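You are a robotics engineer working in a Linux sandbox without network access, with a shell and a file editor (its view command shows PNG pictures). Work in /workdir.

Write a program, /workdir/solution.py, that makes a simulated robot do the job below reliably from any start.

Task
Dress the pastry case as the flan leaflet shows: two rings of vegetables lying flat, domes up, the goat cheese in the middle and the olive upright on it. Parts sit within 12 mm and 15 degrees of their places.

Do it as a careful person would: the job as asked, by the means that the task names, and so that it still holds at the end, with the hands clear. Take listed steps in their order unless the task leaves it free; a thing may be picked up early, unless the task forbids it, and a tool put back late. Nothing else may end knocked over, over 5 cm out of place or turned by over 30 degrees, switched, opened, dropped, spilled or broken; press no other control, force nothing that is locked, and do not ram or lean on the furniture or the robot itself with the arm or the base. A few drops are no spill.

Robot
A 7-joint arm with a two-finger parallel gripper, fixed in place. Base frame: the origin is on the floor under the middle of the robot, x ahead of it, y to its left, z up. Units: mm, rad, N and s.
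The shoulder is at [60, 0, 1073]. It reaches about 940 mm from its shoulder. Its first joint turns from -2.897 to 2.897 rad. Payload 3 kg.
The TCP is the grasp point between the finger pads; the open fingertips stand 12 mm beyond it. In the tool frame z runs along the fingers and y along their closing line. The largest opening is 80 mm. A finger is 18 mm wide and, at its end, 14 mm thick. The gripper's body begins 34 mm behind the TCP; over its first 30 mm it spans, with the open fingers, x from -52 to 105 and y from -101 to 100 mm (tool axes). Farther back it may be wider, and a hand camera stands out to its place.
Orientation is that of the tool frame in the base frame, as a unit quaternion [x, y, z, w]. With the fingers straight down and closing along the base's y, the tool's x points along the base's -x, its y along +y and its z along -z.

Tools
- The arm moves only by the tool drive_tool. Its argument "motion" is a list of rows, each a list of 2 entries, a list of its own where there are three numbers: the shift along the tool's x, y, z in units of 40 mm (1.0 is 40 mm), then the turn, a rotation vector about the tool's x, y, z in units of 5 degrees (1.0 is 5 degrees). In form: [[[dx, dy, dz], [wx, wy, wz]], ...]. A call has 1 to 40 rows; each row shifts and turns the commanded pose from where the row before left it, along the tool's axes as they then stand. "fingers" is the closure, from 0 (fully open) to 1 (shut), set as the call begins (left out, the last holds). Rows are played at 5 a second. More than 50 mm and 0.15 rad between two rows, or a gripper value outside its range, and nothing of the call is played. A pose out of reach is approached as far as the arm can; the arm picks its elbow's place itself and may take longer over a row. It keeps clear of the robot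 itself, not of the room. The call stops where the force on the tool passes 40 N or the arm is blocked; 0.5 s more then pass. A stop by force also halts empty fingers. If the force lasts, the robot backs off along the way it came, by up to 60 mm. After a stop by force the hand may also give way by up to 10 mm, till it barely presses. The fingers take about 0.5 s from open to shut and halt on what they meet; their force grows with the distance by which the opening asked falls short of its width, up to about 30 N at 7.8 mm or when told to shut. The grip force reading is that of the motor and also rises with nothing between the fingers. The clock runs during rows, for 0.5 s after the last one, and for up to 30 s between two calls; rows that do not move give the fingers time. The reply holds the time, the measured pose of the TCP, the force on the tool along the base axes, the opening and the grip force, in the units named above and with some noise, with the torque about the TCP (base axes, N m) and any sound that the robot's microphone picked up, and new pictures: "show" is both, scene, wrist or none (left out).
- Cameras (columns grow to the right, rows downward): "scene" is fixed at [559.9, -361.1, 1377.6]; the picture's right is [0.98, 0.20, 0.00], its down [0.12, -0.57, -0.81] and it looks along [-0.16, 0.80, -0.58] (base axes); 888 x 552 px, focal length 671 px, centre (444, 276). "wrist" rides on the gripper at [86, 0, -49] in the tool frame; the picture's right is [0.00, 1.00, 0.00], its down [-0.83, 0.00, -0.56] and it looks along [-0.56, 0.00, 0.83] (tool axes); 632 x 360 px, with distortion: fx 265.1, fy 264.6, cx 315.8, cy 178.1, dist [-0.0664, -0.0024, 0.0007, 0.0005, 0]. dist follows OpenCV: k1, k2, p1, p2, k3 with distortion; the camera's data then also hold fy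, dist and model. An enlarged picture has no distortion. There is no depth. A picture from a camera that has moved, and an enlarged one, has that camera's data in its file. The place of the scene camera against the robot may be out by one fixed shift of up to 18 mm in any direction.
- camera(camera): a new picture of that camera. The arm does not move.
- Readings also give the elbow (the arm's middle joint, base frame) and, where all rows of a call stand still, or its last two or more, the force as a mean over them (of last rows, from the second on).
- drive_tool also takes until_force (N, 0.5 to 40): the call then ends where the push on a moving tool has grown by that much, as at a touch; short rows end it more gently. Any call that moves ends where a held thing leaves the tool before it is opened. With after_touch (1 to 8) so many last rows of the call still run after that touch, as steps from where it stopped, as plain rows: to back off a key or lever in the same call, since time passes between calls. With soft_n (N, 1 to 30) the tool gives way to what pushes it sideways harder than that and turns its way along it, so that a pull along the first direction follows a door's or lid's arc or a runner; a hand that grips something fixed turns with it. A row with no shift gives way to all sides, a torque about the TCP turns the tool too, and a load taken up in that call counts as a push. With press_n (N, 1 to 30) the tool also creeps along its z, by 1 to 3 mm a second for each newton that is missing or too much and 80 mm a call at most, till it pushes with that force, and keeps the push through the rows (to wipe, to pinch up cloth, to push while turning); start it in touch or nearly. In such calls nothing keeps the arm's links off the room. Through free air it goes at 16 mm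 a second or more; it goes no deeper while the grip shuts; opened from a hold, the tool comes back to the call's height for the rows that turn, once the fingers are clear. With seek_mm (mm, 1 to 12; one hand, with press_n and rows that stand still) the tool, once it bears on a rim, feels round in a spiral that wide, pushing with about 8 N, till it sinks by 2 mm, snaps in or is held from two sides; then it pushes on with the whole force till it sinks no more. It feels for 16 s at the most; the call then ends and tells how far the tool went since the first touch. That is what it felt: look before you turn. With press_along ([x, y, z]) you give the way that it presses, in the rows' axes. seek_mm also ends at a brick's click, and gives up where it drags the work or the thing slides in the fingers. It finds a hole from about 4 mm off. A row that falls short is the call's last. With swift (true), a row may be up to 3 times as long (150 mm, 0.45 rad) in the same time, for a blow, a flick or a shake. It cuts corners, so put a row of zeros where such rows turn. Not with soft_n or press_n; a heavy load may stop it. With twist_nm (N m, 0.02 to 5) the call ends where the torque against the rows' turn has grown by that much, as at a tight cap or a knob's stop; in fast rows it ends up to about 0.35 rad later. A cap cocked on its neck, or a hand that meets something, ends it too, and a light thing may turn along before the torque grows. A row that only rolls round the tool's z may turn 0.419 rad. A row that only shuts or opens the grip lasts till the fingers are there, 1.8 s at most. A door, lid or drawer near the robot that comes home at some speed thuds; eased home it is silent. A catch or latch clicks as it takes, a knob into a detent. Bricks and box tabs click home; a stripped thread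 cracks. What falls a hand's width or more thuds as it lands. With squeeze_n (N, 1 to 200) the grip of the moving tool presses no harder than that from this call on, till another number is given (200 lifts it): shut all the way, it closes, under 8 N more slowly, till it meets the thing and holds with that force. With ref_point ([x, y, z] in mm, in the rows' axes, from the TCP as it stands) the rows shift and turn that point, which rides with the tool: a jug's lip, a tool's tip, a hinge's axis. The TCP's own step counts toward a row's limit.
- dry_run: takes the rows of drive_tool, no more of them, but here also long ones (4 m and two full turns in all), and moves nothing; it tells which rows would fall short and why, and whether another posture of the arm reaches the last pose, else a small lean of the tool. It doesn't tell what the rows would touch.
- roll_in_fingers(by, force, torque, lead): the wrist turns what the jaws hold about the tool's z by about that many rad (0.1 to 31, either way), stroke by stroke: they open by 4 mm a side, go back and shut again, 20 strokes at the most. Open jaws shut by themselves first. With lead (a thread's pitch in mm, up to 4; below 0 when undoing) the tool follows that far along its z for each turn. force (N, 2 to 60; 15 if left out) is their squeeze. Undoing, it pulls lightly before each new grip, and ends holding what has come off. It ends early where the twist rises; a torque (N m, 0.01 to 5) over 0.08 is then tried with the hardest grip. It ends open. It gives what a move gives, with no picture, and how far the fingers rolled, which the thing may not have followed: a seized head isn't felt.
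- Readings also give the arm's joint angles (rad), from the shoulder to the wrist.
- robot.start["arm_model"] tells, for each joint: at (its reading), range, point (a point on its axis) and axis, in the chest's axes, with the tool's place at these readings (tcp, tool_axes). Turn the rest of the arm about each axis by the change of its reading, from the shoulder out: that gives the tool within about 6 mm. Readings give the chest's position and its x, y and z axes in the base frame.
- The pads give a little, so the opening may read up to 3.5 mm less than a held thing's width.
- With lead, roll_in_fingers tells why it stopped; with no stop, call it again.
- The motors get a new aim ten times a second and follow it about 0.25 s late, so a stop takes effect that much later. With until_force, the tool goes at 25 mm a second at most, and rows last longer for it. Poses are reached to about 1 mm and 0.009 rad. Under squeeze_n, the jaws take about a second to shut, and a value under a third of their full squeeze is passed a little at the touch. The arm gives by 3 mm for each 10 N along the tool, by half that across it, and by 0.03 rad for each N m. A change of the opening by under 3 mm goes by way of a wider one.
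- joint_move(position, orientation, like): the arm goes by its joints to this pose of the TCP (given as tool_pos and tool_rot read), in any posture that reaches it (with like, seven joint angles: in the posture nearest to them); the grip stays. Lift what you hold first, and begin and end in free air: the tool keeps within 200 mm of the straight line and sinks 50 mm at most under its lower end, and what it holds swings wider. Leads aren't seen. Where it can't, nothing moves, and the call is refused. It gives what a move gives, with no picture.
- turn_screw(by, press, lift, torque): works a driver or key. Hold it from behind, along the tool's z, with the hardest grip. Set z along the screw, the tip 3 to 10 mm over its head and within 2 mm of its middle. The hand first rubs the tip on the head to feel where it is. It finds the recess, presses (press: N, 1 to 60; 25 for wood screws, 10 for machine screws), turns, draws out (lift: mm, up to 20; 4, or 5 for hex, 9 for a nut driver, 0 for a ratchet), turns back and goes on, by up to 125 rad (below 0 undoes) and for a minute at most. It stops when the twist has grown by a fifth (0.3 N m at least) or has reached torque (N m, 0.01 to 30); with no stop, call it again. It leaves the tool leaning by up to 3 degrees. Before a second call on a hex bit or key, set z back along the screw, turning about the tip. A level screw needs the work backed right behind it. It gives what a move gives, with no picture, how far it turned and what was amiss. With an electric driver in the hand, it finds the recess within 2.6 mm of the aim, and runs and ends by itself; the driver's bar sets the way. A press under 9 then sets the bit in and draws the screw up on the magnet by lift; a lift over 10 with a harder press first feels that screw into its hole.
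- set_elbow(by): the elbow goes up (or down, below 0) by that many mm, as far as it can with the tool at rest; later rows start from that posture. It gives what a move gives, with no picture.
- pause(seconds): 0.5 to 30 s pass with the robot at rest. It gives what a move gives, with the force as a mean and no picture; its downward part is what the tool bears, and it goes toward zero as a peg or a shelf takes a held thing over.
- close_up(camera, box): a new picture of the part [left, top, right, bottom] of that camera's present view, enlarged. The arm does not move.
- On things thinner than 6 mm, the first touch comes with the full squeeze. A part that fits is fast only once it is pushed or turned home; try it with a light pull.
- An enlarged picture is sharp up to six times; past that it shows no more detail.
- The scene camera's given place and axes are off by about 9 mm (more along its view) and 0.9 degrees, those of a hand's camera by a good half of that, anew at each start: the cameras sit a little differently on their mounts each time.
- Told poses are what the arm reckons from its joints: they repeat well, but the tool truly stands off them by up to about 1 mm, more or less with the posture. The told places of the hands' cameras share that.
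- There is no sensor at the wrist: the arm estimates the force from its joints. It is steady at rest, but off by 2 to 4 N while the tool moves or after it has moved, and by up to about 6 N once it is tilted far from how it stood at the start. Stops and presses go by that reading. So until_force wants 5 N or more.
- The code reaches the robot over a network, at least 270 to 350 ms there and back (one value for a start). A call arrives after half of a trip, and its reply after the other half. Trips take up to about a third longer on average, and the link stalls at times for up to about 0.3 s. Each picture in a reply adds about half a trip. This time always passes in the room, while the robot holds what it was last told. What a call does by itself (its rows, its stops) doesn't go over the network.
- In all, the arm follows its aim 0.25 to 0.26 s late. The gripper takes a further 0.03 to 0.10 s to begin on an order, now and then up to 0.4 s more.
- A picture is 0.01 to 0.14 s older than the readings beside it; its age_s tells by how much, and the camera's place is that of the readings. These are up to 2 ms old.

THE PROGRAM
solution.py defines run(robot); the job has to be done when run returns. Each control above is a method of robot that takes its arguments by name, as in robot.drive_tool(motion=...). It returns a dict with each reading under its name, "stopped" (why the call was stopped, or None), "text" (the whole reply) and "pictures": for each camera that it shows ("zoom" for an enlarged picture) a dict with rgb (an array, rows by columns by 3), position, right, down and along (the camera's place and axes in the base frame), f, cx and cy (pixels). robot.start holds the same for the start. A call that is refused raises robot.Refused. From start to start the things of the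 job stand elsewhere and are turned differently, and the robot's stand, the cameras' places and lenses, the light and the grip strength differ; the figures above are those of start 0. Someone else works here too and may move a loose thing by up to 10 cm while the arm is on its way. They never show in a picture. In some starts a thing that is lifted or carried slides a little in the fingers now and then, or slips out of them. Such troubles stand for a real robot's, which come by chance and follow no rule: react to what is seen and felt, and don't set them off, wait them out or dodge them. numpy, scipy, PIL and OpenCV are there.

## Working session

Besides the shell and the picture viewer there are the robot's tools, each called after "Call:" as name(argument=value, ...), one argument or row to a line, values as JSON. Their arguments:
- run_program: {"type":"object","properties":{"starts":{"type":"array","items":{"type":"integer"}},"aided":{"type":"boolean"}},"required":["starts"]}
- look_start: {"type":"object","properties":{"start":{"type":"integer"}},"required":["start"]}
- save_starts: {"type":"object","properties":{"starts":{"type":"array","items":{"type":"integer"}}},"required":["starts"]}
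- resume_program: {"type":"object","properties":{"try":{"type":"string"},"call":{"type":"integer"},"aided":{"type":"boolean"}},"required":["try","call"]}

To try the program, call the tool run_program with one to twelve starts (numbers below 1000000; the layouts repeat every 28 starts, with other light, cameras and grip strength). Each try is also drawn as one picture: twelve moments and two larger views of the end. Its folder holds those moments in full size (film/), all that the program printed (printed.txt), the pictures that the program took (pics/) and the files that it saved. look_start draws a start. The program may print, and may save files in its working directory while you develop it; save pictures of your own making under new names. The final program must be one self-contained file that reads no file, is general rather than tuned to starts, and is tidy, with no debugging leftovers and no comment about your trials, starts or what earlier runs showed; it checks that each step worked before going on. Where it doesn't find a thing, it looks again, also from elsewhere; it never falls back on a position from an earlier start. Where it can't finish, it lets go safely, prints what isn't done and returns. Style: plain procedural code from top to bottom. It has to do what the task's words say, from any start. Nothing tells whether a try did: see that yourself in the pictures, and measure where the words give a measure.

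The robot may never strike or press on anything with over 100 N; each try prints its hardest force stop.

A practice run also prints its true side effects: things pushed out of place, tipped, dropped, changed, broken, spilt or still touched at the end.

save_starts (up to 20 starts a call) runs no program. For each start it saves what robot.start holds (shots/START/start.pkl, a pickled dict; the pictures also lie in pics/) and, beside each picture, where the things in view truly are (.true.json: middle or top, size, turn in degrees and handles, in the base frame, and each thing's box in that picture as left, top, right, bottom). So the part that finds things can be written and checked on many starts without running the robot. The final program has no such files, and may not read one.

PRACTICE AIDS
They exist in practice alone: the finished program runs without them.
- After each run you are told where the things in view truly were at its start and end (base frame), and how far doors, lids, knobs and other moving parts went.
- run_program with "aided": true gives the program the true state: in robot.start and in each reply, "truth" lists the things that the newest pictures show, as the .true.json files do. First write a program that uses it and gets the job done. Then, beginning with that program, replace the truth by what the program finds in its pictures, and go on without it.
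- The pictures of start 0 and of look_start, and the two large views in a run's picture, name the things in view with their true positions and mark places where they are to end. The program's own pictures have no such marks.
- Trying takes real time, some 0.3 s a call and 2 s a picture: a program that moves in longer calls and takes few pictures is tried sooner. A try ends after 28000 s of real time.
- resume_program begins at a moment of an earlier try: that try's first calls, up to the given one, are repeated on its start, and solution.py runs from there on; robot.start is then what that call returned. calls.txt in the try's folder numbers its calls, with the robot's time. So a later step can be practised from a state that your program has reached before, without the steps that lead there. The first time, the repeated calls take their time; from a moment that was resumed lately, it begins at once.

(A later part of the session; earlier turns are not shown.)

```bash
cd /workdir/work && cat p6_arm.py p8_main.py
```

```text
# ---------------------------------------------------------------- the hand and its room to move

def hand(yaw, pitch=0.0):
    """Tool axes as columns: the camera looks out along yaw, and pitch swings it upward."""
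    yaw, pitch = np.broadcast_arrays(yaw, pitch)
    return Rotation.from_euler("ZY", np.stack([yaw, pitch + np.pi], -1)).as_matrix()


def lean_and_yaw(tcp, frame):
    """The hand's lean from straight down, its yaw, and the last joint's turn from the middle of its range."""
    lean = unit(np.cross(-UP, frame[..., 2])) * angle_between(-UP, frame[..., 2])[..., None]
    middle = bearing(tcp - SHOULDER) + np.pi / 4
    twist = wrap(bearing(Rotation.from_rotvec(-lean).apply(-frame[..., 0])) - middle)
    return lean, middle + twist, twist


def wrist(tcp, frame):
    """The centres of the arm's last two joints."""
    last = tcp - 207 * frame[..., 2]
    return last, last + 88 * unit(np.cross(frame[..., 2], np.cross(SHOULDER - last, frame[..., 2])))


def strain(tcp, frame):
    """0 for an easy pose, rising to 1 at the limit of the arm's reach or of its last two joints."""
    reach = wrist(tcp, frame)[1] - SHOULDER
    span = length(reach)
    droop = np.arccos(np.clip((span ** 2 + FOREARM ** 2 - UPPER_ARM ** 2) / (2 * span * FOREARM), -1, 1))
    forearm = np.arcsin(reach[..., 2] / span) - droop
    pointing = np.arctan2(frame[..., 2, 2], np.sum(frame[..., 2] * heading(bearing(reach)), axis=-1))
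    return np.max([ramp(span, 680, 712), ramp(wrap(pointing - forearm), 0.1, 0.33),
                   ramp(abs(lean_and_yaw(tcp, frame)[2]), 2.1, 2.55)], axis=0)


def hand_points(tcp, frame, width):
    """Points on the hand for each of several poses, and the room that each point needs."""
    tips = [(x, y, z) for z, xs in ((12, (-5.5, 0, 5.5)), (10.5, (-8, 8)), (7, (-9, -4, 4, 9)), (1, (-9, 0, 9)))
            for x in xs for y in (0, 5, 10, 15)]
    shanks = [(x, y, z) for z, ys in ((-6, (0, 15)), (-15, (8, 21)), (-24, (14, 26))) for x in (-9, 9) for y in ys]
    fingers = np.array(tips + shanks, float)
    body = [(x, y, -37) for x in (-20, 20) for y in np.linspace(-101, 101, 11)]
    body += [(x, y, z) for x, z in ((-27, -100), (27, -100)) for y in (-101, 101)]
    body += [(x, y, z) for x, z in ((-54, -46), (-54, -85), (98, -49), (113, -71), (76, -64)) for y in (-14, 0, 14)]
    spread = np.broadcast_to(width, len(tcp))[:, None, None] / 2 * np.array([0, 1, 0])
    local = np.concatenate([fingers + spread, (fingers + spread) * [1, -1, 1], body + 0 * spread], axis=1)
    joints = np.stack([tcp - 125 * frame[..., 2], *wrist(tcp, frame)], axis=1)
    points = np.concatenate([tcp[:, None] + local @ frame.transpose(0, 2, 1), joints], axis=1)
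    return points, np.concatenate([np.zeros(2 * len(fingers)), np.full(len(body), 2.0), [48, 62, 66]])


def upright_distance(job, points):
    """Distance from the leaflet and from whatever may stand beyond the table's ends."""
    board, leaflet = job["board"], job["leaflet"]
    distance = board["half"][0] + 200 - abs((points - board["centre"]) @ board["axes"][0])
    offset = points - leaflet["foot"]
    face = UP * np.sin(LEAFLET_LEAN) - heading(leaflet["angle"] + np.pi / 2) * np.cos(LEAFLET_LEAN)
    beside = abs(offset @ heading(leaflet["angle"])) - LEAFLET_WIDTH / 2 - 20
    return np.minimum(distance, np.max([offset @ face, beside, offset[..., 2] - 275], axis=0) - 12)


def clearance(job, points, needs, things, most):
    """For each set of points, the least height over the ground and the least gap to anything else, up to most."""
    needs = np.broadcast_to(needs, points.shape[:2])
    over = points[..., 2] - ground(job, points, 3.0) - needs
    gap = np.minimum(upright_distance(job, points) - needs, most)
    low = over < most + 45
    spots = points[low]
    if len(spots):
        nearest = solid_distance(spots, job["case"]["centre"], UP, CASE_WALL)
        for thing in things:
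            close = np.all(abs(spots[:, :2] - thing["centre"][:2]) < 25 + most + needs[low, None], axis=1)
            nearest[close] = np.minimum(nearest[close], thing_distance(spots[close], thing))
        gap[low] = np.minimum(gap[low], nearest - needs[low])
    return over.min(axis=1), gap.min(axis=1)


# ---------------------------------------------------------------- moving

def pose(job):
    return np.array(job["reading"]["tool_pos"], float), Rotation.from_quat(job["reading"]["tool_rot"]).as_matrix()


def path(poses, step):
    """Poses in small steps through the given ones, never turning the last joint across its stop."""
    places, frames = [poses[0][0]], [poses[0][1]]
    for start, end in zip(poses, poses[1:]):
        (lean, yaw, _), (next_lean, next_yaw, _) = lean_and_yaw(*start), lean_and_yaw(*end)
        rows = max(length(end[0] - start[0]) / step, np.hypot(length(next_lean - lean), next_yaw - yaw) / 0.125)
        for t in np.linspace(0, 1, int(np.ceil(rows - 1e-6)) + 1)[1:]:
            places.append(start[0] + t * (end[0] - start[0]))
            frames.append(turn(lean + t * (next_lean - lean)) @ hand(yaw + t * (next_yaw - yaw)))
    return np.array(places), np.array(frames)


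def drive(job, poses, step=45.0, **options):
    """Move through the poses; tell whether the hand arrived."""
    places, frames = path([pose(job)] + poses, step)
    if len(places) == 1:
        return True
    shifts = np.einsum("nij,ni->nj", frames[:-1], np.diff(places, axis=0)) / 40
    turns = Rotation.from_matrix(frames[:-1].transpose(0, 2, 1) @ frames[1:]).as_rotvec(degrees=True) / 5
    rows = np.stack([shifts, turns], axis=1).tolist() + [STILL]
    for first in range(0, len(rows), 40):
        job["reading"] = job["robot"].drive_tool(motion=rows[first:first + 40], **options)
        if job["reading"]["stopped"]:
            break
    tcp, frame = pose(job)
    note("drive", len(rows), tcp - places[-1], job["reading"]["stopped"]) if job["reading"]["stopped"] or length(tcp - places[-1]) > 2 else 0  #D
    return length(tcp - places[-1]) < 3.0 and Rotation.from_matrix(frame.T @ frames[-1]).magnitude() < 0.04


def set_fingers(job, width, **options):
    job["reading"] = job["robot"].drive_tool(motion=[STILL] * 2, fingers=float(np.clip(1 - width / 80, 0, 1)), **options)


def travel(job, tcp, frame, level=None):
    """Rise to a level above the things, cross over by a way that clears the leaflet, and sink to the pose."""
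    start, now = pose(job)
    if level is None:
        level = job["board"]["centre"][2] + 75
    ends = [(np.append(place[:2], max(place[2], level)), axes) for place, axes in ((start, now), (tcp, frame))]
    routes = []
    for back, up in ((0, 0), (0, 30), (50, 0), (100, 20), (160, 60), (220, 150)):
        detour = [(place - back * heading(bearing(place)) + up * UP, axes) for place, axes in ends]
        route = [ends[0], *(detour if back or up else ()), ends[1]]
        places, frames = path(route, 20.0)
        points, needs = hand_points(places, frames, job["reading"]["width"])
        room = np.min(clearance(job, points, needs, job["things"], 8.0))
        overreach = np.any(strain(places, frames)[1:-1] >= 1)
        routes.append((min(room, 6.0) - 3 * overreach - (back + up) / 200, route))
        if routes[-1][0] >= 6.0:
            break
    return drive(job, max(routes, key=lambda entry: entry[0])[1] + [(tcp, frame)])


def snap(job):
    """A view from the hand camera."""
    picture = job["robot"].camera(camera="wrist")["pictures"]["wrist"]
    frame = Rotation.from_matrix(np.array([picture["right"], picture["down"], picture["along"]]).T @ CAMERA_AXES).as_matrix()
    view = make_view(picture, (picture["position"] - frame @ CAMERA_AT, frame), job["reading"]["width"])
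    view["rgb"] *= job["gains"]
    aim_view(view, job["mount"])
    if "leaflet" in job:
        view["job"] = job
    return view


def look(job, spot, height, yaw, slant=0.0, pitch=0.0):
    """View a spot from this height, as nearly as the arm can with this yaw, pitch and slant of the sight line."""
    yaws, pitches, aims = combinations(yaw + np.arange(-12, 12) * np.pi / 12, pitch + np.arange(-4, 5) * 0.15,
                                       np.arange(0.2, 0.7, 0.075))
    frames = hand(yaws, pitches)
    sight = heading(yaws) * np.sin(aims - pitches)[:, None] - UP * np.cos(aims - pitches)[:, None]
    places = spot + sight * height / sight[:, 2:] - frames @ CAMERA_AT
    cost = (0.5 * abs(wrap(yaws - yaw)) + abs(pitches - pitch) + 1.5 * abs(aims - pitches - slant)
            + 0.5 * strain(places, frames) + 9 * (strain(places, frames) > 0.8))
    room = np.min(clearance(job, *hand_points(places, frames, 80.0), job["things"], 20.0), axis=0)
    best = np.argmin(cost - room / 4)
    travel(job, places[best], frames[best])
    return snap(job)


# ---------------------------------------------------------------- getting to know the table

def rough_case(job):
    """Find the case roughly with the scene camera, or else by sweeping the hand camera round."""
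    heights = np.arange(600, 920, 20)

    def search(view):
        balance([view])
        return spot_case([view], np.zeros(3), 1100, heights)

    best = search(make_view(job["robot"].start["pictures"]["scene"]))
    tcp, frame = pose(job)
    level = max(tcp[2], SHOULDER[2] + 30)
    drive(job, [(np.append(tcp[:2], level), frame)], fingers=0.0)
    for angle in bearing(tcp) + np.array([0.0, 0.6, -0.6, 1.2, -1.2]):
        if best[0] > 0.75:
            break
        drive(job, [(heading(angle) * 480 + level * UP, hand(angle, 0.2))])
        views = [snap(job), make_view(job["robot"].camera(camera="scene")["pictures"]["scene"])]
        best = max(best, *map(search, views), key=lambda found: found[0])
    return best[1] if best[0] > 0.45 else None


def overview(job, centre, swing):
    """Four views of the table from well above everything on it."""
    out = bearing(centre) + swing
    views = []
    for along, back, yaw, pitch in ((0, -80, 0.0, 0.3), (-170, -80, 0.15, 0.25), (0, 40, 0.0, 0.0), (170, -80, -0.15, 0.25)):
        frame = hand(out + yaw, pitch)
        tcp = centre + back * heading(out) + along * heading(out - np.pi / 2) + 330 * UP
        while strain(tcp, frame) > 0.5 and length(tcp[:2]) > 300:
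            tcp -= 10 * heading(bearing(tcp))
        drive(job, [(tcp, frame)])
        views.append(snap(job))
    return views


def map_table(job, views, filling):
    """Settle the case, the board and the leaflet; tell whether all three were seen."""
    job["case"] = fit(views, part("case", filling + RIM_OVER_FILLING * UP), [25, 12, 6, 4], LEVEL)
    centre = job["case"]["centre"] - (RIM_OVER_FILLING + FILLING_OVER_BOARD) * UP
    board = find_board(views, centre, bearing(centre) - np.pi / 2, np.radians(np.arange(-45, 46)), 4.0)
    job["board"] = find_board(views, board["centre"], board["angle"], np.radians(np.arange(-1.5, 1.6, 0.25)), 1.5)
    job["leaflet"] = find_leaflet(views, job["board"])
    note("table", show(job["case"]), job["board"]["centre"], job["board"]["half"] * 2, "%.2f %.3f leaflet %.2f" % (np.degrees(job["board"]["angle"]), job["board"]["score"], job["leaflet"]["score"]))  #D
    return job["board"]["score"] > 0.012 and job["leaflet"]["score"] > 0.3


def facing(job):
    """The direction in which someone at the table faces it."""
    return job["board"]["angle"] + np.pi / 2


def survey(job, variant=0):
    """Views that cover the board and the table round it; each variant looks from other angles."""
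    board = job["board"]
    swing, slant = 0.5 * ((variant + 1) % 3 - 1), 0.3 + 0.25 * (variant % 2)
    return [look(job, board["centre"] + np.array([along, back, 0]) @ board["axes"], 260, facing(job) + yaw + swing, slant, 0.1)
            for along, back, yaw in ((-350, -100, 1.4), (-330, 110, 0.4), (-110, 170, 0.0), (110, 170, 0.0), (350, 110, -0.4),
                                     (370, -100, -1.2), (220, -170, 0.0), (0, -170, 0.0), (-220, -170, 0.0))]


def feel_board(job):
    """Touch a bare spot of the board lightly with the fingertips; by how much it is higher than it looked, or None."""
    for _ in range(4):
        spot = free_spots(job, 70)[0]
        take_stock(job, [look(job, spot, 170, bearing(spot), 0.4)], spot, (110, 110))
        if all(length((thing["centre"] - spot)[:2]) > 50 for thing in job["things"]):
            break
    else:
        return None
    set_fingers(job, 10.0)
    level, frame = spot + FINGERTIP * UP, hand(bearing(spot))
    travel(job, level + 30 * UP, frame)
    drive(job, [(level + 6 * UP, frame)], 3.0, until_force=TOUCH)
    drive(job, [(level - 7 * UP, frame)], 0.4, until_force=TOUCH)
    rise = pose(job)[0][2] - level[2] if job["reading"]["stopped"] else None
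    note("felt", spot, rise, job["reading"]["force"])  #D
    withdraw(job, 10.0)
    return rise if rise is not None and abs(rise) < 6 else None


def take_full_stock(job, views):
    board = job["board"]
    take_stock(job, views, board["centre"] + 35 * board["axes"][1], board["half"] + [110, 80])
    note("stock", *map(show, sorted(job["things"], key=lambda t: t["kind"])))  #D


def get_bearings(job):
    """Find the case, the board and the leaflet, calibrate the hand camera and list the parts."""
    for swing in (0.0, 0.3, -0.3):
        centre = rough_case(job)
        if centre is None:
            return False
        high = overview(job, centre, swing)
        job["gains"] = job["gains"] * balance(high)
        centre = spot_case(high, centre, 250, centre[2] + np.arange(-90, 60, 8))[1]
        if centre is None or not map_table(job, high, centre - 20 * UP):
            continue
        close = []
        for retry in (0.0, 0.5):
            filling = job["case"]["centre"] - RIM_OVER_FILLING * UP
            close += [look(job, filling, height, facing(job) + yaw + retry, slant, pitch) for height, yaw, slant, pitch in
                      ((300, 0.0, 0.0, 0.3), (140, -1.4, 0.5, 0.0), (170, -0.5, -0.2, 0.45), (230, 0.4, 0.65, -0.2), (140, 1.6, 0.5, 0.0))]
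            calibration = calibrate(close, filling)
            if calibration:
                break
            find_case(job)
        else:
            continue
        solution, pairs = calibration
        set_mount(job, high + close, solution)
        views = high + close + survey(job)
        take_full_stock(job, views)
        flat = [thing for thing in job["things"] if tilt(thing) < 0.01]
        pairs += match_parts(views, flat, solution[6])
        rise = feel_board(job)
        solution[6] += rise or 0.0
        set_mount(job, views, solve_mount(pairs, solution, 1.0, rise is not None)[0])
        take_full_stock(job, views)
        check_case(job)
        return True
    return False


def set_mount(job, views, solution):
    """Adopt a solution for the camera's mount and the filling's height."""
    job["mount"] = solution[:6]
    note("mount", solution[:3], solution[3:6] * 1000, solution[6:])  #D
    for view in views:
        aim_view(view, job["mount"])
    rise = solution[6] + RIM_OVER_FILLING - job["case"]["centre"][2]
< truncated lines 296-316 >
...     break
            for thing in job["things"]:
                if length(thing["centre"] - case["centre"]) < CASE_WALL[0, 0]:
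                    thing["centre"] = thing["centre"] + shift
    return view


def check_case(job, sides=0):
    """Look at the case from above, and from the sides too till every part in it has shown clearly."""
    views = [find_case(job)]
    inside = [thing for thing in job["things"] if in_case(job, thing["centre"])]
    doubtful = [thing for thing in inside if not shows(views[0], thing)]
    yaw = lean_and_yaw(*pose(job))[1]
    for yaw in sorted(facing(job) + np.array([-1.0, 0.2, 1.4]), key=lambda side: abs(side - yaw)):
        if not doubtful and len(views) > sides:
            break
        views.append(look(job, job["case"]["centre"], 170, yaw, 0.5))
        doubtful = [thing for thing in doubtful if not shows(views[-1], thing)]
    take_stock(job, views, job["case"]["centre"], (135, 135))
    for thing in job["things"]:
        for old in inside:
            if length(thing["centre"] - old["centre"]) < 3 and max(tilt(thing), tilt(old)) < 0.01:
                thing["centre"] = 0.6 * old["centre"] + 0.4 * thing["centre"]
    note("in case", len(views), *map(show, doubtful), "|", *[show(t) for t in job["things"] if in_case(job, t["centre"]) and (t["score"] < SURE[t["kind"]] - 0.15 or tilt(t) > 0.01)], len(job["things"]))  #D


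def search_round(job, spot):
    """Look about a spot from three sides for parts that have moved."""
    spot = np.append(spot[:2], ground(job, spot))
    check_case(job)
    take_stock(job, [look(job, spot, 240, facing(job) + yaw, 0.3, 0.15) for yaw in (-1.0, 0.3, 1.6)], spot, (160, 160))
    note("searched", spot, *[show(t) for t in job["things"] if length(t["centre"] - spot) < 200], len(job["things"]))  #D


# ---------------------------------------------------------------- moving one part

def case_unmoved(job, views):
    """Whether the rim, as far as these views show it, is where it is thought to be."""
    found = fit(views, job["case"], [4], LEVEL)
    return found["score"] > 0.38 or sum(len(find_edges(view, job["case"], 4)[0]) for view in views) < 14


def holding(job, held):
    return held["span"] * 0.7 < job["reading"]["width"] < held["span"] + 5


def carry_level(job, held):
    """The height of the TCP at which the held part just clears the case and what lies in it."""
    return job["case"]["centre"][2] + 11 + abs(held["centre"][2]) + 0.5 * HEIGHT[held["kind"]] + (
        0.5 * RADIUS[held["kind"]] * max(abs(held["axis"][0]), length(pose(job)[1][:2, 2])))


def measure_held(job, view, held):
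    """How the part sits between the pads, in the tool's frame, as the hand camera shows it."""
    tcp, frame = view["tool"]
    # The olive is too round to show how it is turned.
    swivel = frame[:, 1] * (held["kind"] != "olive")
    freedom = np.array([[*2 * frame[:, 0], 0, 0, 0], [*2.5 * frame[:, 2], 0, 0, 0], [0, 0, 0, *0.12 * swivel]])
    expected = dict(held, centre=tcp + frame @ held["centre"], axis=frame @ held["axis"])
    sight = unit(expected["centre"] - view["place"])
    agreement = fit([view], expected, [3, 2, 2], np.array([[*2.2 * sight, 0, 0, 0]]))["score"]
    starts = [dict(expected, axis=turn(angle * swivel) @ expected["axis"]) for angle in (0.0, -0.35, 0.35)]
    found = max((fit([view], start, [8, 5, 4, 3, 2, 2], freedom) for start in starts), key=lambda f: f["score"])
    # One picture tells little about the distance along the line of sight.
    centre = found["centre"] - 0.7 * sight * (sight @ (found["centre"] - expected["centre"]))
    seen = dict(found, centre=(centre - tcp) @ frame, axis=found["axis"] @ frame)
    note("held %.2f -> %.2f" % (agreement, found["score"]), held["centre"], seen["centre"] - held["centre"], "turn %.0f" % np.degrees(np.cross(held["axis"], seen["axis"])[1]))  #D
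    return seen if found["score"] > max(1.5 * agreement, 0.35) else held


def approach(job, thing):
    """Look at the part from two sides and hover over it; the part as now seen and the grip for it, or None."""
    kind, spot = thing["kind"], thing["centre"]
    grip = plan_grip(job, thing)
    yaw = lean_and_yaw(*grip["pose"])[1] if grip else facing(job)
    side = yaw - np.sign(yaw - bearing(spot) - np.pi / 4) * 1.2
    views = [look(job, spot, 150, side, 0.45, 0.1)]
    if kind in ("cheese", "olive") or not shows(views[0], thing):
        views.append(look(job, spot, 150, side + 0.6, 0.1, 0.1))
    hover, mind_case = None, length(spot - job["case"]["centre"]) < 300
    for _ in range(5):
        if mind_case and not case_unmoved(job, views[-1:]):
            check_case(job)
            hover, mind_case = None, False
        if hover and fit(views[-1:], thing, [4, 2.5, 2], LEVEL)["score"] < 0.3:
            job["failed"].append((*grip["pose"], 3.0))
            views = views[-1:]
        if hover or len(views) > 1:
            take_stock(job, views, spot, (75, 75))
        thing = nearest(job, kind, spot, 25)
        if thing is None:
            if tally(job["things"], kind) < COUNT[kind]:
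                search_round(job, spot)
            return None
        grip = plan_grip(job, thing, grip and grip["pose"])
        if grip is None:
            return None
        tcp, frame = grip["pose"]
        if hover and length(tcp + 55 * UP - hover[0]) < 12 and np.sum(frame * hover[1]) > 2.9:
            return thing, grip
        hover = (tcp + 55 * UP, frame)
        if not travel(job, *hover):
            job["failed"].append((tcp, frame, 10.0))
        views.append(snap(job))
    return None


def pick_up(job, thing, grip):
    """Grip the part and lift it; how it sits in the hand, or None if it is not there."""
    tcp, frame = grip["pose"]
    set_fingers(job, grip["width"])
    arrived = (drive(job, [(tcp - 16 * frame[:, 2] + 14 * UP, frame)], 20.0)
               and drive(job, [(tcp - 16 * frame[:, 2], frame), (tcp, frame)], 5.0, until_force=TOUCH))
    now, axes = pose(job)
    held = dict(thing, centre=(thing["centre"] - now) @ axes * [1, 0, 1], axis=thing["axis"] @ axes, span=grip["span"])
    held["axis"] = unit(held["axis"] * ([0, 1, 0] if abs(held["axis"][1]) > 0.7 else [1, 0, 1]))
    if arrived:
        set_fingers(job, 0.0, squeeze_n=SQUEEZE)
        note("shut", job["reading"]["width"], job["reading"]["grip_force"], job["reading"]["force"])  #D
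    if not (arrived and holding(job, held)):
        job["failed"].append((tcp, frame, 4.0 if arrived else 8.0))
        withdraw(job, grip["width"])
        return None
    job["things"] = without(job["things"], thing)
    drive(job, [(np.append(now[:2], max(carry_level(job, held), now[2] + 25)), axes)], 14.0)
    return measure_held(job, snap(job), held) if holding(job, held) else None


def withdraw(job, width):
    """Open the fingers this far, lift them clear and open them fully."""
    set_fingers(job, width)
    tcp, frame = pose(job)
    drive(job, [(tcp + 12 * UP, frame), (tcp + 42 * UP, frame)], 10.0)
    set_fingers(job, 80.0)


def set_down(job, held, choose):
    """Carry the held part to where choose plans it and let go; tell whether it got there in the hand."""
    plan = choose(job, held)
    for _ in range(4):
        if plan is None:
            break
        tcp, frame = plan["pose"]
        level = max(carry_level(job, held), tcp[2] + 12)
        arrived = travel(job, np.append(tcp[:2], level), frame, level)
        if not holding(job, held):
            return False
        view = snap(job)
        seen = measure_held(job, view, held)
        if not case_unmoved(job, [view]):
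            check_case(job)
        elif seen is held and arrived:
            break
        held, plan = seen, choose(job, seen)
    if not holding(job, held):
        return False
    if plan is None:
        tcp, frame = pose(job)
        plan = {"pose": (np.append(tcp[:2], ground(job, tcp) + 20), frame), "width": held["span"] + 4, "foot": None}
    drive(job, [plan["pose"]], 5.0, until_force=TOUCH)
    note("down", pose(job)[0] - plan["pose"][0], job["reading"]["force"], job["reading"]["width"])  #D
    if not holding(job, held):
        return False
    if pose(job)[0][2] > plan["pose"][0][2] + 7 and choose is not plan_parking:
        return set_down(job, held, plan_parking)
    if plan["foot"] is not None:
        job["things"].append(flat_at(held["kind"], plan["foot"], plan["foot"][2]))
    withdraw(job, plan["width"])
    return True


def roll_over(job, held):
    """Roll an overturned dome over the board like a wheel between the pads, till it tips on to its cut face."""
    kind, spot = held["kind"], free_spots(job, 110)[0]
    way = np.copysign(1.0, held["axis"][0])
    frame, level = hand(bearing(spot), 0.25 * way), carry_level(job, held)
    stroke = way * 3.0 * RADIUS[kind] * heading(bearing(spot))
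    hub = held["centre"] - held["axis"] * (HEIGHT[kind] / 2 - 2)
    start = spot - stroke / 2 + (RADIUS[kind] - 2.5) * UP - frame @ hub
    end = spot + stroke / 2 + (FINGERTIP + 3) * UP
    start[2] = max(start[2], end[2])
    if travel(job, np.append(start[:2], level), frame, level) and drive(job, [(start + 7 * UP, frame)], 5.0, until_force=TOUCH):
        drive(job, [(start, frame), (end, frame)], 2.5)
        note("rolled", job["reading"]["force"], job["reading"]["width"], snap(job) and 0)  #D
    withdraw(job, held["span"] + 10)


def move_part(job, thing, choose):
    """One attempt at taking the part and setting it down where choose plans it."""
    chosen = approach(job, thing)
    if chosen is None:
        job["failed"].append((thing["centre"], np.eye(3), 0.0))
        return
    held = pick_up(job, *chosen)
    if held and held["kind"] in DOMES and held["axis"][2] > -0.3:
        roll_over(job, held)
    elif held and set_down(job, held, choose):
        check_case(job)
        return
    spot, frame = pose(job)
    note("LOST OR MISSED", spot, job["reading"]["width"])  #D
    travel(job, spot + 30 * UP, frame)
    set_fingers(job, 80.0)
    search_round(job, spot)


def nudge(job, thing):
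    """Push the part gently with the shut fingers to where it can be gripped, and look where it has gone."""
    push = plan_push(job, thing)
    if push is None:
        return
    start, end, frame = push
    set_fingers(job, 0.0)
    if travel(job, start + 25 * UP, frame) and drive(job, [(start, frame)], 2.0, until_force=TOUCH):
        drive(job, [(end, frame)], 1.2, until_force=TOUCH)
    tcp = pose(job)[0]
    drive(job, [(tcp + 4 * unit(start - end), frame), (tcp + 40 * UP, frame)], 10.0)
    set_fingers(job, 80.0)
    search_round(job, thing["centre"])


def dig_out(job, kind, spot):
    """Make room for the fingers round a part that is hemmed in, and park it."""
    for _ in range(5):
        thing = nearest(job, kind, spot, 50)
        if thing is None:
            return
        if plan_grip(job, thing):
            move_part(job, thing, plan_parking)
            return
        beside = [other for other in neighbours(job, thing) if plan_grip(job, other)]
        note("dig", show(thing), *map(show, beside))  #D
        if beside:
            move_part(job, min(beside, key=lambda other: length(other["centre"] - thing["centre"])), plan_parking)
        else:
            nudge(job, thing)


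# ---------------------------------------------------------------- the recipe

def places(job):
    """Every place in the leaflet's order: the kind, the spot under it, and the spot to aim for."""
    filling = job["case"]["centre"] - RIM_OVER_FILLING * UP
    result = []
    for kind, radius, angles in RECIPE:
        foot = filling + (HEIGHT["cheese"] * UP if kind == "olive" else 0.0)
        for way in heading(job["board"]["angle"] + np.radians(angles)):
            result.append((kind, foot + radius * way, foot + (radius + FINGER_ROOM.get(kind, 0.0)) * way))
    return result


def occupant(job, kind, foot):
    """The part that sits properly at this place, if there is one."""
    thing = nearest(job, kind, foot + HEIGHT[kind] / 2 * UP, 9.5)
    return thing if thing and tilt(thing) < 0.17 else None


def fill_place(job, index, tries):
    """One attempt at bringing a part to the place with this number, or at clearing the way for that."""
    kind, _, aim = places(job)[index]
    loose = without(job["things"], *[occupant(job, *place[:2]) for place in places(job)])
    spare = [thing for thing in loose if thing["kind"] == kind]
    in_way = [thing for thing in without(loose, *spare) if length(thing["centre"] - aim) < 46]
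    if not (spare or in_way) or tries % 4 == 3:
        set_fingers(job, 80.0)
        check_case(job)
        take_full_stock(job, survey(job, tries + 1))
        return

    def bother(thing):
        distance = length(thing["centre"] - aim)
        return distance * (distance > 60) + 150 * sum(length(thing["centre"] - place) < 30 for place, _, _ in job["failed"])

    def choose(job, held):
        plan = plan_release(job, held, places(job)[index][2], 0.0 if kind == "olive" else 6.0, 9)
        square = abs(held["axis"][0]) < 0.12
        if plan and not crosswise(held) and plan["lift"] < 4 and plan["gap"] > (-1.5 if square else 2.0) and (
                kind != "olive" or abs(held["axis"][0]) < 0.4):
            return plan
        return plan_parking(job, held)

    thing = min(in_way or spare, key=bother)
    if tries and plan_grip(job, thing) is None:
        dig_out(job, thing["kind"], thing["centre"])
    else:
        move_part(job, thing, plan_parking if in_way else choose)


def dress(job):
    """Fill the places in order till a close look finds them all filled; return the numbers of those that are not."""
    tries = np.zeros(sum(COUNT.values()), int)
    checked = False
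    while True:
        empty = [i for i, (kind, foot, _) in enumerate(places(job)) if occupant(job, kind, foot) is None]
        todo = [i for i in empty if tries[i] < 12]
        if todo:
            note("=== place", todo[0], places(job)[todo[0]][0], "try", tries[todo[0]], "clock", job["reading"]["clock"], job=job)  #D
            fill_place(job, todo[0], tries[todo[0]])
            tries[todo[0]] += 1
        elif checked:
            return empty
        else:
            check_case(job, 3)
            note("final", *["%s %.1f" % (show(occupant(job, k, f)), length((occupant(job, k, f)["centre"] - f)[:2])) for k, f, _ in places(job) if occupant(job, k, f)])  #D
        checked = not todo


def run(robot):
    job = {"robot": robot, "reading": robot.start, "mount": np.zeros(6), "gains": np.ones(3), "things": [], "failed": []}
    if not get_bearings(job):
        print("Not done: the case, the board or the leaflet could not be made out; nothing was touched.")
        return
    empty = dress(job)
    centre = job["case"]["centre"]
    travel(job, centre - 180 * heading(facing(job)) + 260 * UP, hand(facing(job)))
    if empty:
        print("Not done: no part sits properly at the place of:", ", ".join(places(job)[i][0] for i in empty))
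    else:
        print("The flan is dressed.")
```

```bash
cd /workdir/work && sed -n 122,152p p8_main.py; cat sub.py; cat x_debug.py; cat x_stage2.py; cat x_cal.py
```

```text
        take_full_stock(job, views)
        check_case(job)
        return True
    return False


def set_mount(job, views, solution):
    """Adopt a solution for the camera's mount and the filling's height."""
    job["mount"] = solution[:6]
    note("mount", solution[:3], solution[3:6] * 1000, solution[6:])  #D
    for view in views:
        aim_view(view, job["mount"])
    rise = solution[6] + RIM_OVER_FILLING - job["case"]["centre"][2]
    for thing in job["things"]:
        thing["centre"] = thing["centre"] + rise * UP
    map_table(job, views, np.append(job["case"]["centre"][:2], solution[6]))


def find_case(job):
    """Look down on the case and follow it if it has moved; return the last view."""
    for height, swing in ((250, 0.0), (330, 0.5), (330, -0.8)):
        case = job["case"]
        view = look(job, case["centre"] - RIM_OVER_FILLING * UP, height, lean_and_yaw(*pose(job))[1] + swing, 0.17, 0.3)
        found = fit([view], case, [8, 5, 4], LEVEL)
        if found["score"] < 0.7:
            spot = spot_case([view], case["centre"], 320, case["centre"][2:])[1]
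            moved = fit([view], case if spot is None else part("case", spot), [25, 12, 6, 4], LEVEL)
            found = moved if moved["score"] > found["score"] + 0.1 else found
        shift = found["centre"] - case["centre"]
        note("case", show(found), shift)  #D
        if found["score"] > 0.5:
def sub(f,a,b):
    s=open(f).read(); assert s.count(a)==1,(f,a,s.count(a)); open(f,'w').write(s.replace(a,b))
def between(f,a,b,new):
    s=open(f).read(); i=s.index(a); j=s.index(b,i) if b else len(s); open(f,'w').write(s[:i]+new+s[j:])


import copy, pickle, time, traceback
np.set_printoptions(precision=1, suppress=True, linewidth=250)
_S = {"out": None, "n": 0, "log": [], "jobs": {}}
def show(t): return "%s(%.0f,%.0f,%.1f|%d|%.2f)" % (t["kind"][:3], *t["centre"], np.degrees(tilt(t)), t["score"])
def show_pose(p, f):
    l, y, t = lean_and_yaw(p, f)
    return "yaw %.0f lean %.0f strain %.1f" % (np.degrees(y), np.degrees(length(l)), strain(p, f))
def note(*x, job=None):
    if job: _S["jobs"][_S["n"]] = copy.deepcopy({k: v for k, v in job.items() if k not in ("robot", "reading")})
    print("[%d]" % _S["n"], *x, file=_S["out"], flush=True)
_run = run
class _Robot:
    def __init__(s, r): s.r = r; s.start = r.start; s.Refused = r.Refused
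    def __getattr__(s, name):
        def call(**k):
            r = getattr(s.r, name)(**k); _S["n"] += 1
            _S["log"].append((name, k, dict(r, pictures={c: dict(p, rgb=None) for c, p in r.get("pictures", {}).items()})))
            return r
        return call
def run(robot):
    _S["out"] = open("out.txt", "w"); t0 = time.process_time()
    try: _run(_Robot(robot))
    finally:
        note("cpu", time.process_time() - t0)
        pickle.dump((robot.start, _S["log"]), open("log.pkl", "wb")); pickle.dump(_S["jobs"], open("jobs.pkl", "wb"))

_dress = dress
def _take(job, kind, k=0):
    thing = [t for t in job["things"] if t["kind"] == kind][k]
    chosen = approach(job, thing)
    return chosen and pick_up(job, *chosen)
def _stage(job):
    rng = np.random.default_rng(int(job["robot"].start["pictures"]["wrist"]["rgb"].astype(int).sum()))
    mode = rng.integers(4); b = job["board"]; c = job["case"]["centre"] - RIM_OVER_FILLING * UP
    note("STAGE", mode, job=job)
    if mode in (0, 2, 3):
        held = _take(job, "olive" if mode == 0 else ("mushroom", "tomato", "courgette")[rng.integers(3)], rng.integers(3) if mode else 0)
        if not held: return
        spot = c + rng.uniform(30, 90) * heading(rng.uniform(0, 6.3))
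        travel(job, spot + 48 * UP, hand(bearing(spot), 0.25 if mode < 3 else 0.6))
        set_fingers(job, 80.0); search_round(job, spot)
    else:
        held = _take(job, "olive")
        if not held: return
        along = (c - b["centre"]) @ b["axes"][0]
        edge = b["centre"] + np.array([min(along + 230, 330), b["half"][1], -12]) @ b["axes"]
        spot = edge + 38 * b["axes"][1]
        travel(job, spot + 26 * UP, hand(facing(job) + rng.uniform(0.4, 1.1) * rng.choice([-1, 1]), 0.8))
        withdraw(job, 40.0); search_round(job, spot)
        o = nearest(job, "olive", spot, 80)
        if o:
            y = (surface(o) - edge) @ b["axes"][1]; fr = hand(facing(job)); p = o["centre"] * [1, 1, 0] + (edge[2] + 14.5) * UP
            s = p + (y.max() - (o["centre"] - edge) @ b["axes"][1] + 12) * b["axes"][1]
            set_fingers(job, 0.0); travel(job, s + 20 * UP, fr); drive(job, [(s, fr)], 3.0)
            e = s - (y.min() + 4) * b["axes"][1]
            drive(job, [(e, fr)], 1.5); drive(job, [(e + 4 * b["axes"][1], fr), (e + 40 * UP, fr)], 10.0)
            set_fingers(job, 80.0); search_round(job, spot)
def dress(job):
    empty = _dress(job)
    if empty: return empty
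    _stage(job)
    return _dress(job)

def _cal(robot):
    job = {"robot": robot, "reading": robot.start, "mount": np.zeros(6), "gains": np.ones(3), "things": [], "failed": []}
    centre = rough_case(job); high = overview(job, centre, 0.0); job["gains"] = job["gains"] * balance(high)
    centre = spot_case(high, centre, 250, centre[2] + np.arange(-90, 60, 8))[1]
    map_table(job, high, centre - 20 * UP)
    filling = job["case"]["centre"] - RIM_OVER_FILLING * UP
    note("=== cal", filling, job=job)
    for height, yaw, slant, pitch in ((300, 0.0, 0.0, 0.3), (140, -1.4, 0.5, 0.0), (170, -0.5, -0.2, 0.45), (230, 0.4, 0.65, -0.2), (140, 1.6, 0.5, 0.0),
            (200, 1.6, -0.2, 0.75), (200, 0.1, -0.2, 0.75), (200, -1.4, -0.2, 0.75), (150, -1.0, 0.75, -0.45), (150, 0.2, 0.75, -0.45), (150, 1.4, 0.75, -0.45), (200, 3.0, -0.1, 0.6)):
        v = look(job, filling, height, facing(job) + yaw, slant, pitch)
        note("view", show_pose(*v["tool"]), v["tool"][0])
_run = _cal
```

```bash
cd /workdir/work && cat p2_see.py p4_room.py
```

```text
# ---------------------------------------------------------------- pictures

def make_view(picture, tool=None, width=80.0):
    """A picture with its camera; with the tool's pose, the fingers are masked out."""
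    view = {"rgb": cv2.GaussianBlur(picture["rgb"].astype(np.float32), (0, 0), 0.6),
            "told": (np.array(picture["position"], float),
                     Rotation.from_matrix([picture["right"], picture["down"], picture["along"]]).as_matrix()),
            "focal": np.array([picture["f"], picture.get("fy", picture["f"])]),
            "middle": np.array([picture["cx"], picture["cy"]]),
            "dist": picture.get("dist", np.zeros(5)), "tool": tool, "width": width}
    aim_view(view, np.zeros(6))
    return view


def aim_view(view, mount):
    """Correct the camera's told pose by the error of its mount (shift and turn, camera axes)."""
    place, axes = view["told"]
    view["place"] = place + mount[:3] @ axes
    view["axes"] = turn(mount[3:]).T @ axes
    hidden = np.ones(view["rgb"].shape[:2], np.uint8)
    hidden[2:-2, 2:-2] = 0
    if view["tool"] is not None:
        tcp, frame = view["tool"]
        slack = 1.0 if mount.any() else 8.0
        for side in (-1, 1):
            for sections in (((12, 0, 15), (-6, 0, 15)), ((-6, 8, 16), (-24, 16, 27), (-45, 10, 27))):
                corners = [(x * (10 + slack), side * (view["width"] / 2 + y), z + dz * slack)
                           for z, near, far in sections for y in (near - slack, far + slack)
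                           for x in (-1, 1) for dz in (-1, 1)]
                pixels = project(view, tcp + np.array(corners) @ frame.T)
                cv2.fillConvexPoly(hidden, cv2.convexHull(np.rint(pixels).astype(np.int32)), 1)
    view["free"] = 1.0 - hidden.astype(np.float32)


def project(view, points):
    q = (points - view["place"]) @ view["axes"].T
    xy = q[..., :2] / np.maximum(q[..., 2:], 1.0)
    x, y = xy[..., 0], xy[..., 1]
    r2 = np.minimum(x * x + y * y, 3.2)
    k1, k2, p1, p2, _ = view["dist"]
    skew = np.stack([2 * p1 * x * y + p2 * (r2 + 2 * x * x), p1 * (r2 + 2 * y * y) + 2 * p2 * x * y], -1)
    bent = xy * (1 + k1 * r2 + k2 * r2 * r2)[..., None] + np.clip(skew, -0.02, 0.02)
    return np.clip(bent * view["focal"] + view["middle"], -2000, 3000)


def sample(view, points):
    """Colours at a 2-D array of points in the room, and which of them are in sight."""
    pixels = project(view, points).astype(np.float32)
    return (cv2.remap(view["rgb"], pixels, None, cv2.INTER_LINEAR),
            cv2.remap(view["free"], pixels, None, cv2.INTER_LINEAR) > 0.99)


def shades(rgb):
    """Brightness, redness and blueness of colours, all as logarithms."""
    log = np.log(rgb + 6)
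    return np.stack([log[..., 1], log[..., 0] - log[..., 1], log[..., 2] - log[..., 1]], -1)


def balance(views):
    """Even out the colour cast of these views from one camera; return the gains that do it."""
    rgb = np.concatenate([view["rgb"][::3, ::3].reshape(-1, 3) for view in views])
    _, red, blue = shades(rgb).T
    wood = (red - blue > 0.45) & (red > 0.12) & (red < 0.55) & (blue < -0.2) & (abs(rgb.max(-1) - 165) < 80)
    cast = np.median([red[wood], blue[wood]], axis=1) - WOOD if wood.mean() > 0.05 else np.zeros(2)
    gains = np.exp(-np.insert(np.clip(cast, -0.12, 0.12), 1, 0.0)).astype(np.float32)
    for view in views:
        view["rgb"] *= gains
    return gains


def likeness(kind, rgb):
    """How well each colour could belong to the outside of that kind of thing, from 0 to 1."""
    _, red, blue = np.moveaxis(shades(rgb), -1, 0)
    magenta, peak = red + blue, rgb.max(-1)
    if kind == "tomato":
        return ramp(red, 0.5, 0.8) * ramp(blue, 0.15, -0.05)
    if kind == "courgette":
        return ramp(red, 0.18, 0.03) * ramp(blue, -0.1, -0.3) * ramp(peak, 200, 150)
    if kind == "aubergine":
        purple = ramp(magenta, -0.1, 0.1) * ramp(red, 0.05, 0.2) * ramp(blue, -0.45, -0.25)
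        mirrored_filling = ramp(red, -0.02, 0.05) * ramp(red, 0.26, 0.18) * ramp(blue, -0.58, -0.46)
        return np.maximum(purple, 0.7 * mirrored_filling) * ramp(peak, 150, 100)
    if kind == "onion":
        return ramp(magenta, 0.08, 0.25) * ramp(red, 0.03, 0.12) * ramp(blue, -0.25, -0.05) * ramp(peak, 40, 70)
    if kind == "mushroom":
        return ramp(magenta, -0.25, -0.08) * ramp(red, 0.14, 0.24) * ramp(red, 0.72, 0.6) * ramp(blue, 0.02, -0.08)
    if kind == "cheese":
        return ramp(red - blue, 0.6, 0.35) * ramp(abs(magenta), 0.25, 0.15) * ramp(blue, 0.2, 0.1) * ramp(peak, 35, 60)
    if kind == "olive":
        return ramp(peak, 110, 60) * ramp(blue, -0.45, -0.2) * ramp(red, 0.65, 0.5)
    if kind == "case":
        return ramp(red + 0.55 * blue, 0.04, -0.08) * ramp(peak, 45, 75)
    if kind == "paper":
        return ramp(abs(red), 0.2, 0.12) * ramp(abs(blue), 0.22, 0.12) * ramp(peak, 70, 110)
    return ramp(red, 0.03, 0.08) * ramp(red, 0.65, 0.55) * ramp(blue, -0.03, -0.1) * ramp(red + 0.55 * blue, -0.14, -0.08)


def face_likeness(kind, rgb):
    """The same for the cut face of a round, which glare may turn white."""
    _, red, blue = np.moveaxis(shades(rgb), -1, 0)
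    if kind == "courgette":
        colour = ramp(red, 0.2, 0.1) * ramp(blue, -0.08, -0.2)
    elif kind == "aubergine":
        colour = ramp(red, 0.0, 0.08) * ramp(blue, -0.08, -0.2)
    elif kind == "onion":
        colour = ramp(red + blue, 0.04, 0.16) * ramp(blue, -0.12, -0.02)
    else:
        colour = ramp(red - blue, 0.35, 0.22) * ramp(abs(red + blue), 0.2, 0.12)
    return np.maximum(colour * ramp(rgb.max(-1), 50, 80), 0.55 * ramp(rgb.min(-1), 190, 220))


# ---------------------------------------------------------------- fitting outlines

FREE = np.diag([7.0, 7.0, 2.0, 0.11, 0.11, 0.11])
LEVEL = FREE[:2]


def outline(view, thing):
    """Points on the edges that this camera sees of the thing, their outward directions, and which bound a cut face."""
    kind, count = thing["kind"], 160 if thing["kind"] == "case" else 48
    points = surface(thing, count)
    rays = points - view["place"]
    sight = unit(thing["centre"] - view["place"]) if kind != "case" else -UP
    flat = (rays @ across(sight).T) / np.maximum(rays @ sight, 1.0)[:, None]
    order = cv2.convexHull((flat * 1000).astype(np.float32), returnPoints=False)[:, 0]
    order = np.append(order, order[0])
    run = np.append(0, np.cumsum(length(np.diff(flat[order], axis=0)) + 1e-9))
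    at = (np.arange(count) + 0.5) / count * run[-1]
    i = np.searchsorted(run, at) - 1
    tangents = points[order[i + 1]] - points[order[i]]
    spots = points[order[i]] + tangents * ((at - run[i]) / (run[i + 1] - run[i]))[:, None]
    middles = np.tile(thing["centre"], (count, 1))
    cut = np.zeros(count, bool)
    if kind in FACE_RADIUS:
        face = thing["axis"] * -np.sign(thing["axis"] @ sight) * HEIGHT[kind] / 2
        side = (spots - thing["centre"]) @ unit(face) < HEIGHT[kind] / 2 - 2
        ring = FACE_RADIUS[kind] * heading(np.arange(40) * np.pi / 20)[:, :2] @ across(thing["axis"])
        spots = np.vstack([spots[side], thing["centre"] + face + ring])
        tangents = np.vstack([tangents[side], np.cross(ring, face)])
        middles = np.vstack([middles[side], thing["centre"] + face + 0 * ring])
        cut = np.arange(len(spots)) >= side.sum()
    outward = unit(np.cross(spots - view["place"], tangents))
    return spots, outward * np.sign(np.sum(outward * (spots - middles), axis=1))[:, None], cut


def neighbours(job, thing):
    """The known parts near this one, leaving out an earlier sighting of itself."""
    def beside(other):
        apart = other["centre"] - thing["centre"]
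        distinct = abs(apart[2]) > 13 or length(apart) > 0.65 * (RADIUS[other["kind"]] + RADIUS[thing["kind"]])
        return distinct and length(apart) < 65

    return list(filter(beside, job["things"]))


def screened(view, thing, spots):
    """Which of the thing's points lie behind the board, the case's wall or another part."""
    hidden = np.zeros(len(spots), bool)
    job = view.get("job")
    if job is None:
        return hidden
    rays = unit(view["place"] - spots)
    if thing["kind"] == "case":
        tcp, frame = view["tool"]
        return (view["width"] < 60) & (length(np.cross(rays, tcp + 10 * frame[:, 2] - spots)) < 22)
    steps = spots[:, None] + rays[:, None] * np.arange(3, 60, 3)[:, None]
    hidden |= np.any(steps[..., 2] < ground(job, steps, 1.0) - 2.5, axis=1)
    hidden |= np.any(solid_distance(steps, job["case"]["centre"], UP, CASE_WALL) < -1.0, axis=1)
    for other in neighbours(job, thing):
        hidden |= np.any(thing_distance(steps, other) < 1.0, axis=1)
    return hidden


def backed(view, thing, spots):
    """Which of these points by the thing have another part behind them."""
    steps = spots[:, None] + unit(spots - view["place"])[:, None] * np.arange(0, 36, 5)[:, None]
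    behind = np.zeros(len(spots), bool)
    for other in neighbours(view["job"], thing) if "job" in view and thing["kind"] != "case" else ():
        behind |= np.any(thing_distance(steps, other) < 0, axis=1)
    return behind


def pixel_size(view, thing):
    return length(thing["centre"] - view["place"]) / view["focal"][0]


def find_edges(view, thing, reach):
    """Search across the outline for the thing's edges: points, directions, offsets, strengths, how many should show."""
    kind, pixel, (spots, outward, cut) = thing["kind"], pixel_size(view, thing), outline(view, thing)
    # From close by, the onion's outermost ring looks like a part of its skin.
    inset = SHEEN.get(kind, 0.0) + cut * (kind == "onion") * np.interp(pixel, (0.4, 1.2), (1.1, 0.0))
    spots = spots - inset[:, None] * outward
    step = max(pixel / 2, reach / 24)
    half = int(np.ceil(reach / step)) + 2
    offsets = np.arange(-half, half + 1) * step
    rgb, seen = sample(view, spots[:, None] + np.arange(-half - 6, half + 7)[:, None] * step * outward[:, None])
    tones = shades(rgb)
    signal, colour = tones @ CONTRAST[kind], likeness(kind, rgb)
    if cut.any():
        signal[cut], colour[cut] = tones[cut] @ FACE_CONTRAST[kind], face_likeness(kind, rgb[cut])
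    # Against another part, any change of colour counts as an edge.
    crowded = (backed(view, thing, spots + 1.5 * outward) & ~cut)[:, None]
    jump = np.maximum(signal[:, 3:-9] - signal[:, 9:-3], crowded * length((tones[:, 3:-9] - tones[:, 9:-3]) * (0.5, 1, 1)))
    strength = ramp(jump, 0.06, 0.28) * (seen[:, 2:-10] & seen[:, 10:-2]) * np.maximum(colour[:, :-12], colour[:, 3:-9])
    slope = length(rgb[:, 7:-5] - rgb[:, 5:-7]) * (crowded | (signal[:, 5:-7] > signal[:, 7:-5]))
    strength[:, 1:-1] *= (slope[:, 1:-1] >= slope[:, :-2]) & (slope[:, 1:-1] > slope[:, 2:])
    preference = np.exp(-0.5 * (offsets / (half * step)) ** 2) * np.sqrt(slope)
    best = 1 + np.argmax((strength * preference)[:, 1:-1], axis=1)
    line = np.arange(len(spots))
    before, peak, after = slope[line, best - 1], slope[line, best], slope[line, best + 1]
    found = offsets[best] + step * np.clip((after - before) / (2 * (2 * peak - before - after) + 1e-6), -0.5, 0.5)
    keep = seen[:, half + 2:half + 11].all(axis=1) & ~screened(view, thing, spots)
    # The cheese's white side merges either with its face or, in the shade, with the ground.
    due = np.sum(keep & (cut | (kind != "cheese")))
    return spots[keep], outward[keep], found[keep], ramp(strength[line, best], 0.1, 0.7)[keep], due


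def edge_equations(view, thing, reach):
    """Normal equations for the thing's shift and turn, how many of its points lie on edges and how many should."""
    spots, outward, found, strength, due = find_edges(view, thing, reach)
    pixel = pixel_size(view, thing)
    noise = 0.3 + 0.4 * pixel + (1.5 if thing["kind"] == "case" else 0.0)
    weight = strength / (1 + (found / max(reach / 2.5, noise)) ** 2) ** 2 / noise ** 2
    rows = np.c_[outward, np.cross(spots - thing["centre"], outward), found]
    # Blur and sheen shift all edges of one picture alike, so their common offset counts for little.
    common = weight @ rows
    normal = (rows.T * weight) @ rows - np.outer(common, common) / (weight.sum() + 1 / (0.45 + 0.15 * pixel) ** 2)
    return normal, np.sum(strength * np.exp(-0.5 * (found / (1.5 * noise)) ** 2)), due


def in_sight(view, thing):
    return sample(view, surface(thing, 24)[None])[1].mean() > (0.06 if thing["kind"] == "case" else 0.45)


def fit(views, thing, reaches, freedom):
    """A copy of the thing, moved till its outline lies on the edges; freedom lists the shifts and turns allowed."""
    thing = dict(thing, score=0.0)
    views = sorted((view for view in views if in_sight(view, thing)),
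                   key=lambda view: length(view["place"] - thing["centre"]))[:6]
    moved = np.zeros(len(freedom))
    for reach in reaches if views else ():
        normal, agreeing, count = map(sum, zip(*(edge_equations(view, thing, reach) for view in views)))
        step = np.linalg.solve(freedom @ normal[:6, :6] @ freedom.T + np.eye(len(freedom)),
                               freedom @ normal[:6, 6] - moved)
        moved, change = moved + step, step @ freedom
        thing["centre"] = thing["centre"] + change[:3]
        thing["axis"] = turn(np.clip(change[3:], -0.25, 0.25)) @ thing["axis"]
        thing["score"] = agreeing / max(count, 24)
    return thing


# ---------------------------------------------------------------- the case, the board and the leaflet

def mosaic(views, grid, kind):
    """The likeness to a kind on a grid, as a mean over the views that see each point."""
    total, count = np.zeros(grid.shape[:2]), np.zeros(grid.shape[:2])
    for view in views:
        rgb, seen = sample(view, grid)
        total += likeness(kind, rgb) * seen
        count += seen
    return (total / np.maximum(count, 1)).astype(np.float32)


def spot_case(views, around, half, heights):
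    """The yellow disc of the case's size that stands out best, and how well it does."""
    radius = np.hypot(*np.mgrid[-160:161:5, -160:161:5])
    inner, outer = (radius > 100) & (radius < 130), (radius > 138) & (radius < 160)
    core = radius <= 100
    kernel = 0.8 * inner / inner.sum() + 0.2 * core / core.sum() - outer / outer.sum()
    best = (0.0, None)
    for height in heights:
        grid = plane(np.append(around[:2], height), 0.0, (half, half), 5.0)
        score = cv2.filter2D(mosaic(views, grid, "case"), -1, kernel, borderType=cv2.BORDER_CONSTANT)
        if score.max() > best[0]:
            best = (score.max(), grid[np.unravel_index(score.argmax(), score.shape)])
    return best


def spun(image, angle):
    """A map as it looks in axes turned by the angle about its middle."""
    rows, columns = image.shape
    matrix = cv2.getRotationMatrix2D(((columns - 1) / 2, (rows - 1) / 2), np.degrees(angle), 1.0)
    return cv2.warpAffine(image, matrix, (columns, rows))


def edge_pair(profile, step, apart):
    """A rising edge before the middle and a falling one after it, so far apart: strength and both places."""
    at = (np.arange(len(profile)) - (len(profile) - 1) / 2) * step
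    gap = at[None] - at[:, None]
    score = (profile[:, None] - profile[None]) * ((abs(gap - apart) < 4 + 0.025 * apart) & (at[:, None] < 0) & (at[None] > 0))
    i, j = np.unravel_index(score.argmax(), score.shape)
    return score[i, j], at[i], at[j]


def find_board(views, centre, angle, swings, step):
    """The board as a rectangle of paler wood round the centre; its angle is that of its long sides."""
    grid = plane(centre, angle, (640, 400), step)
    slopes, count = np.zeros((2,) + grid.shape[:2], np.float32), np.zeros(grid.shape[:2])
    for view in views:
        rgb, seen = sample(view, grid)
        wood = ndimage.binary_erosion(seen & (likeness("wood", rgb) > 0.5), iterations=int(5 / step + 0.5))
        pale = cv2.GaussianBlur(np.log(rgb[..., 2] + 6), (0, 0), 1.0)
        slopes += np.clip(np.array(np.gradient(pale)) / step, -0.02, 0.02) * wood
        count += wood
    slopes = (slopes / np.maximum(count, 1)).astype(np.float32)
    trials = [(*edge_pair(spun(slopes[0] * np.cos(s) - slopes[1] * np.sin(s), s).sum(axis=1), step, BOARD_SIZE[1]), s)
              for s in swings]
    strength, front, back, swing = max(trials)
    band = slice(int((400 + front + 10) / step), int((400 + back - 10) / step))
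    lengthwise = spun(slopes[1] * np.cos(swing) + slopes[0] * np.sin(swing), swing)[band].sum(axis=0)
    _, left, right = edge_pair(lengthwise, step, BOARD_SIZE[0])
    angle += swing
    axes = np.array([heading(angle), heading(angle + np.pi / 2), UP])
    return {"centre": centre + np.array([left + right, front + back, 0]) / 2 @ axes, "angle": angle, "axes": axes,
            "half": np.array([right - left, back - front]) / 2, "score": strength * step / (right - left)}


def find_leaflet(views, board):
    """The middle of the leaflet's foot and its direction: a long edge from wood to paper behind the board."""
    centre = board["centre"] + (board["half"][1] + 170) * board["axes"][1] - BOARD_THICKNESS * UP
    maps = [mosaic(views, plane(centre, board["angle"], (520, 220), 4.0), kind) for kind in ("wood", "paper")]
    strip = np.repeat([1.0, 0.0], 5)[:, None] * np.ones(int(LEAFLET_WIDTH / 4))
    best = {"score": -1.0}
    for swing in np.radians(np.arange(-35, 36)):
        wood, paper = (cv2.filter2D(spun(image, swing), -1, kernel / strip.sum(), borderType=cv2.BORDER_CONSTANT)
                       for image, kernel in zip(maps, (strip, 1 - strip)))
        score = wood * paper
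        if score.max() > best["score"]:
            grid = plane(centre, board["angle"] + swing, (520, 220), 4.0)
            best = {"score": score.max(), "foot": grid[np.unravel_index(score.argmax(), score.shape)],
                    "angle": board["angle"] + swing}
    return best


def in_case(job, points):
    return length((points - job["case"]["centre"])[..., :2]) < CASE_WALL[-1, 0]


def ground(job, points, slack=0.0):
    """The height of the table, the board or the filling under each point; slack widens the board."""
    board = job["board"]
    on_board = np.all(abs((points - board["centre"]) @ board["axes"][:2].T) < board["half"] + slack, axis=-1)
    return np.where(in_case(job, points), job["case"]["centre"][2] - RIM_OVER_FILLING,
                    board["centre"][2] - BOARD_THICKNESS * ~on_board)
```

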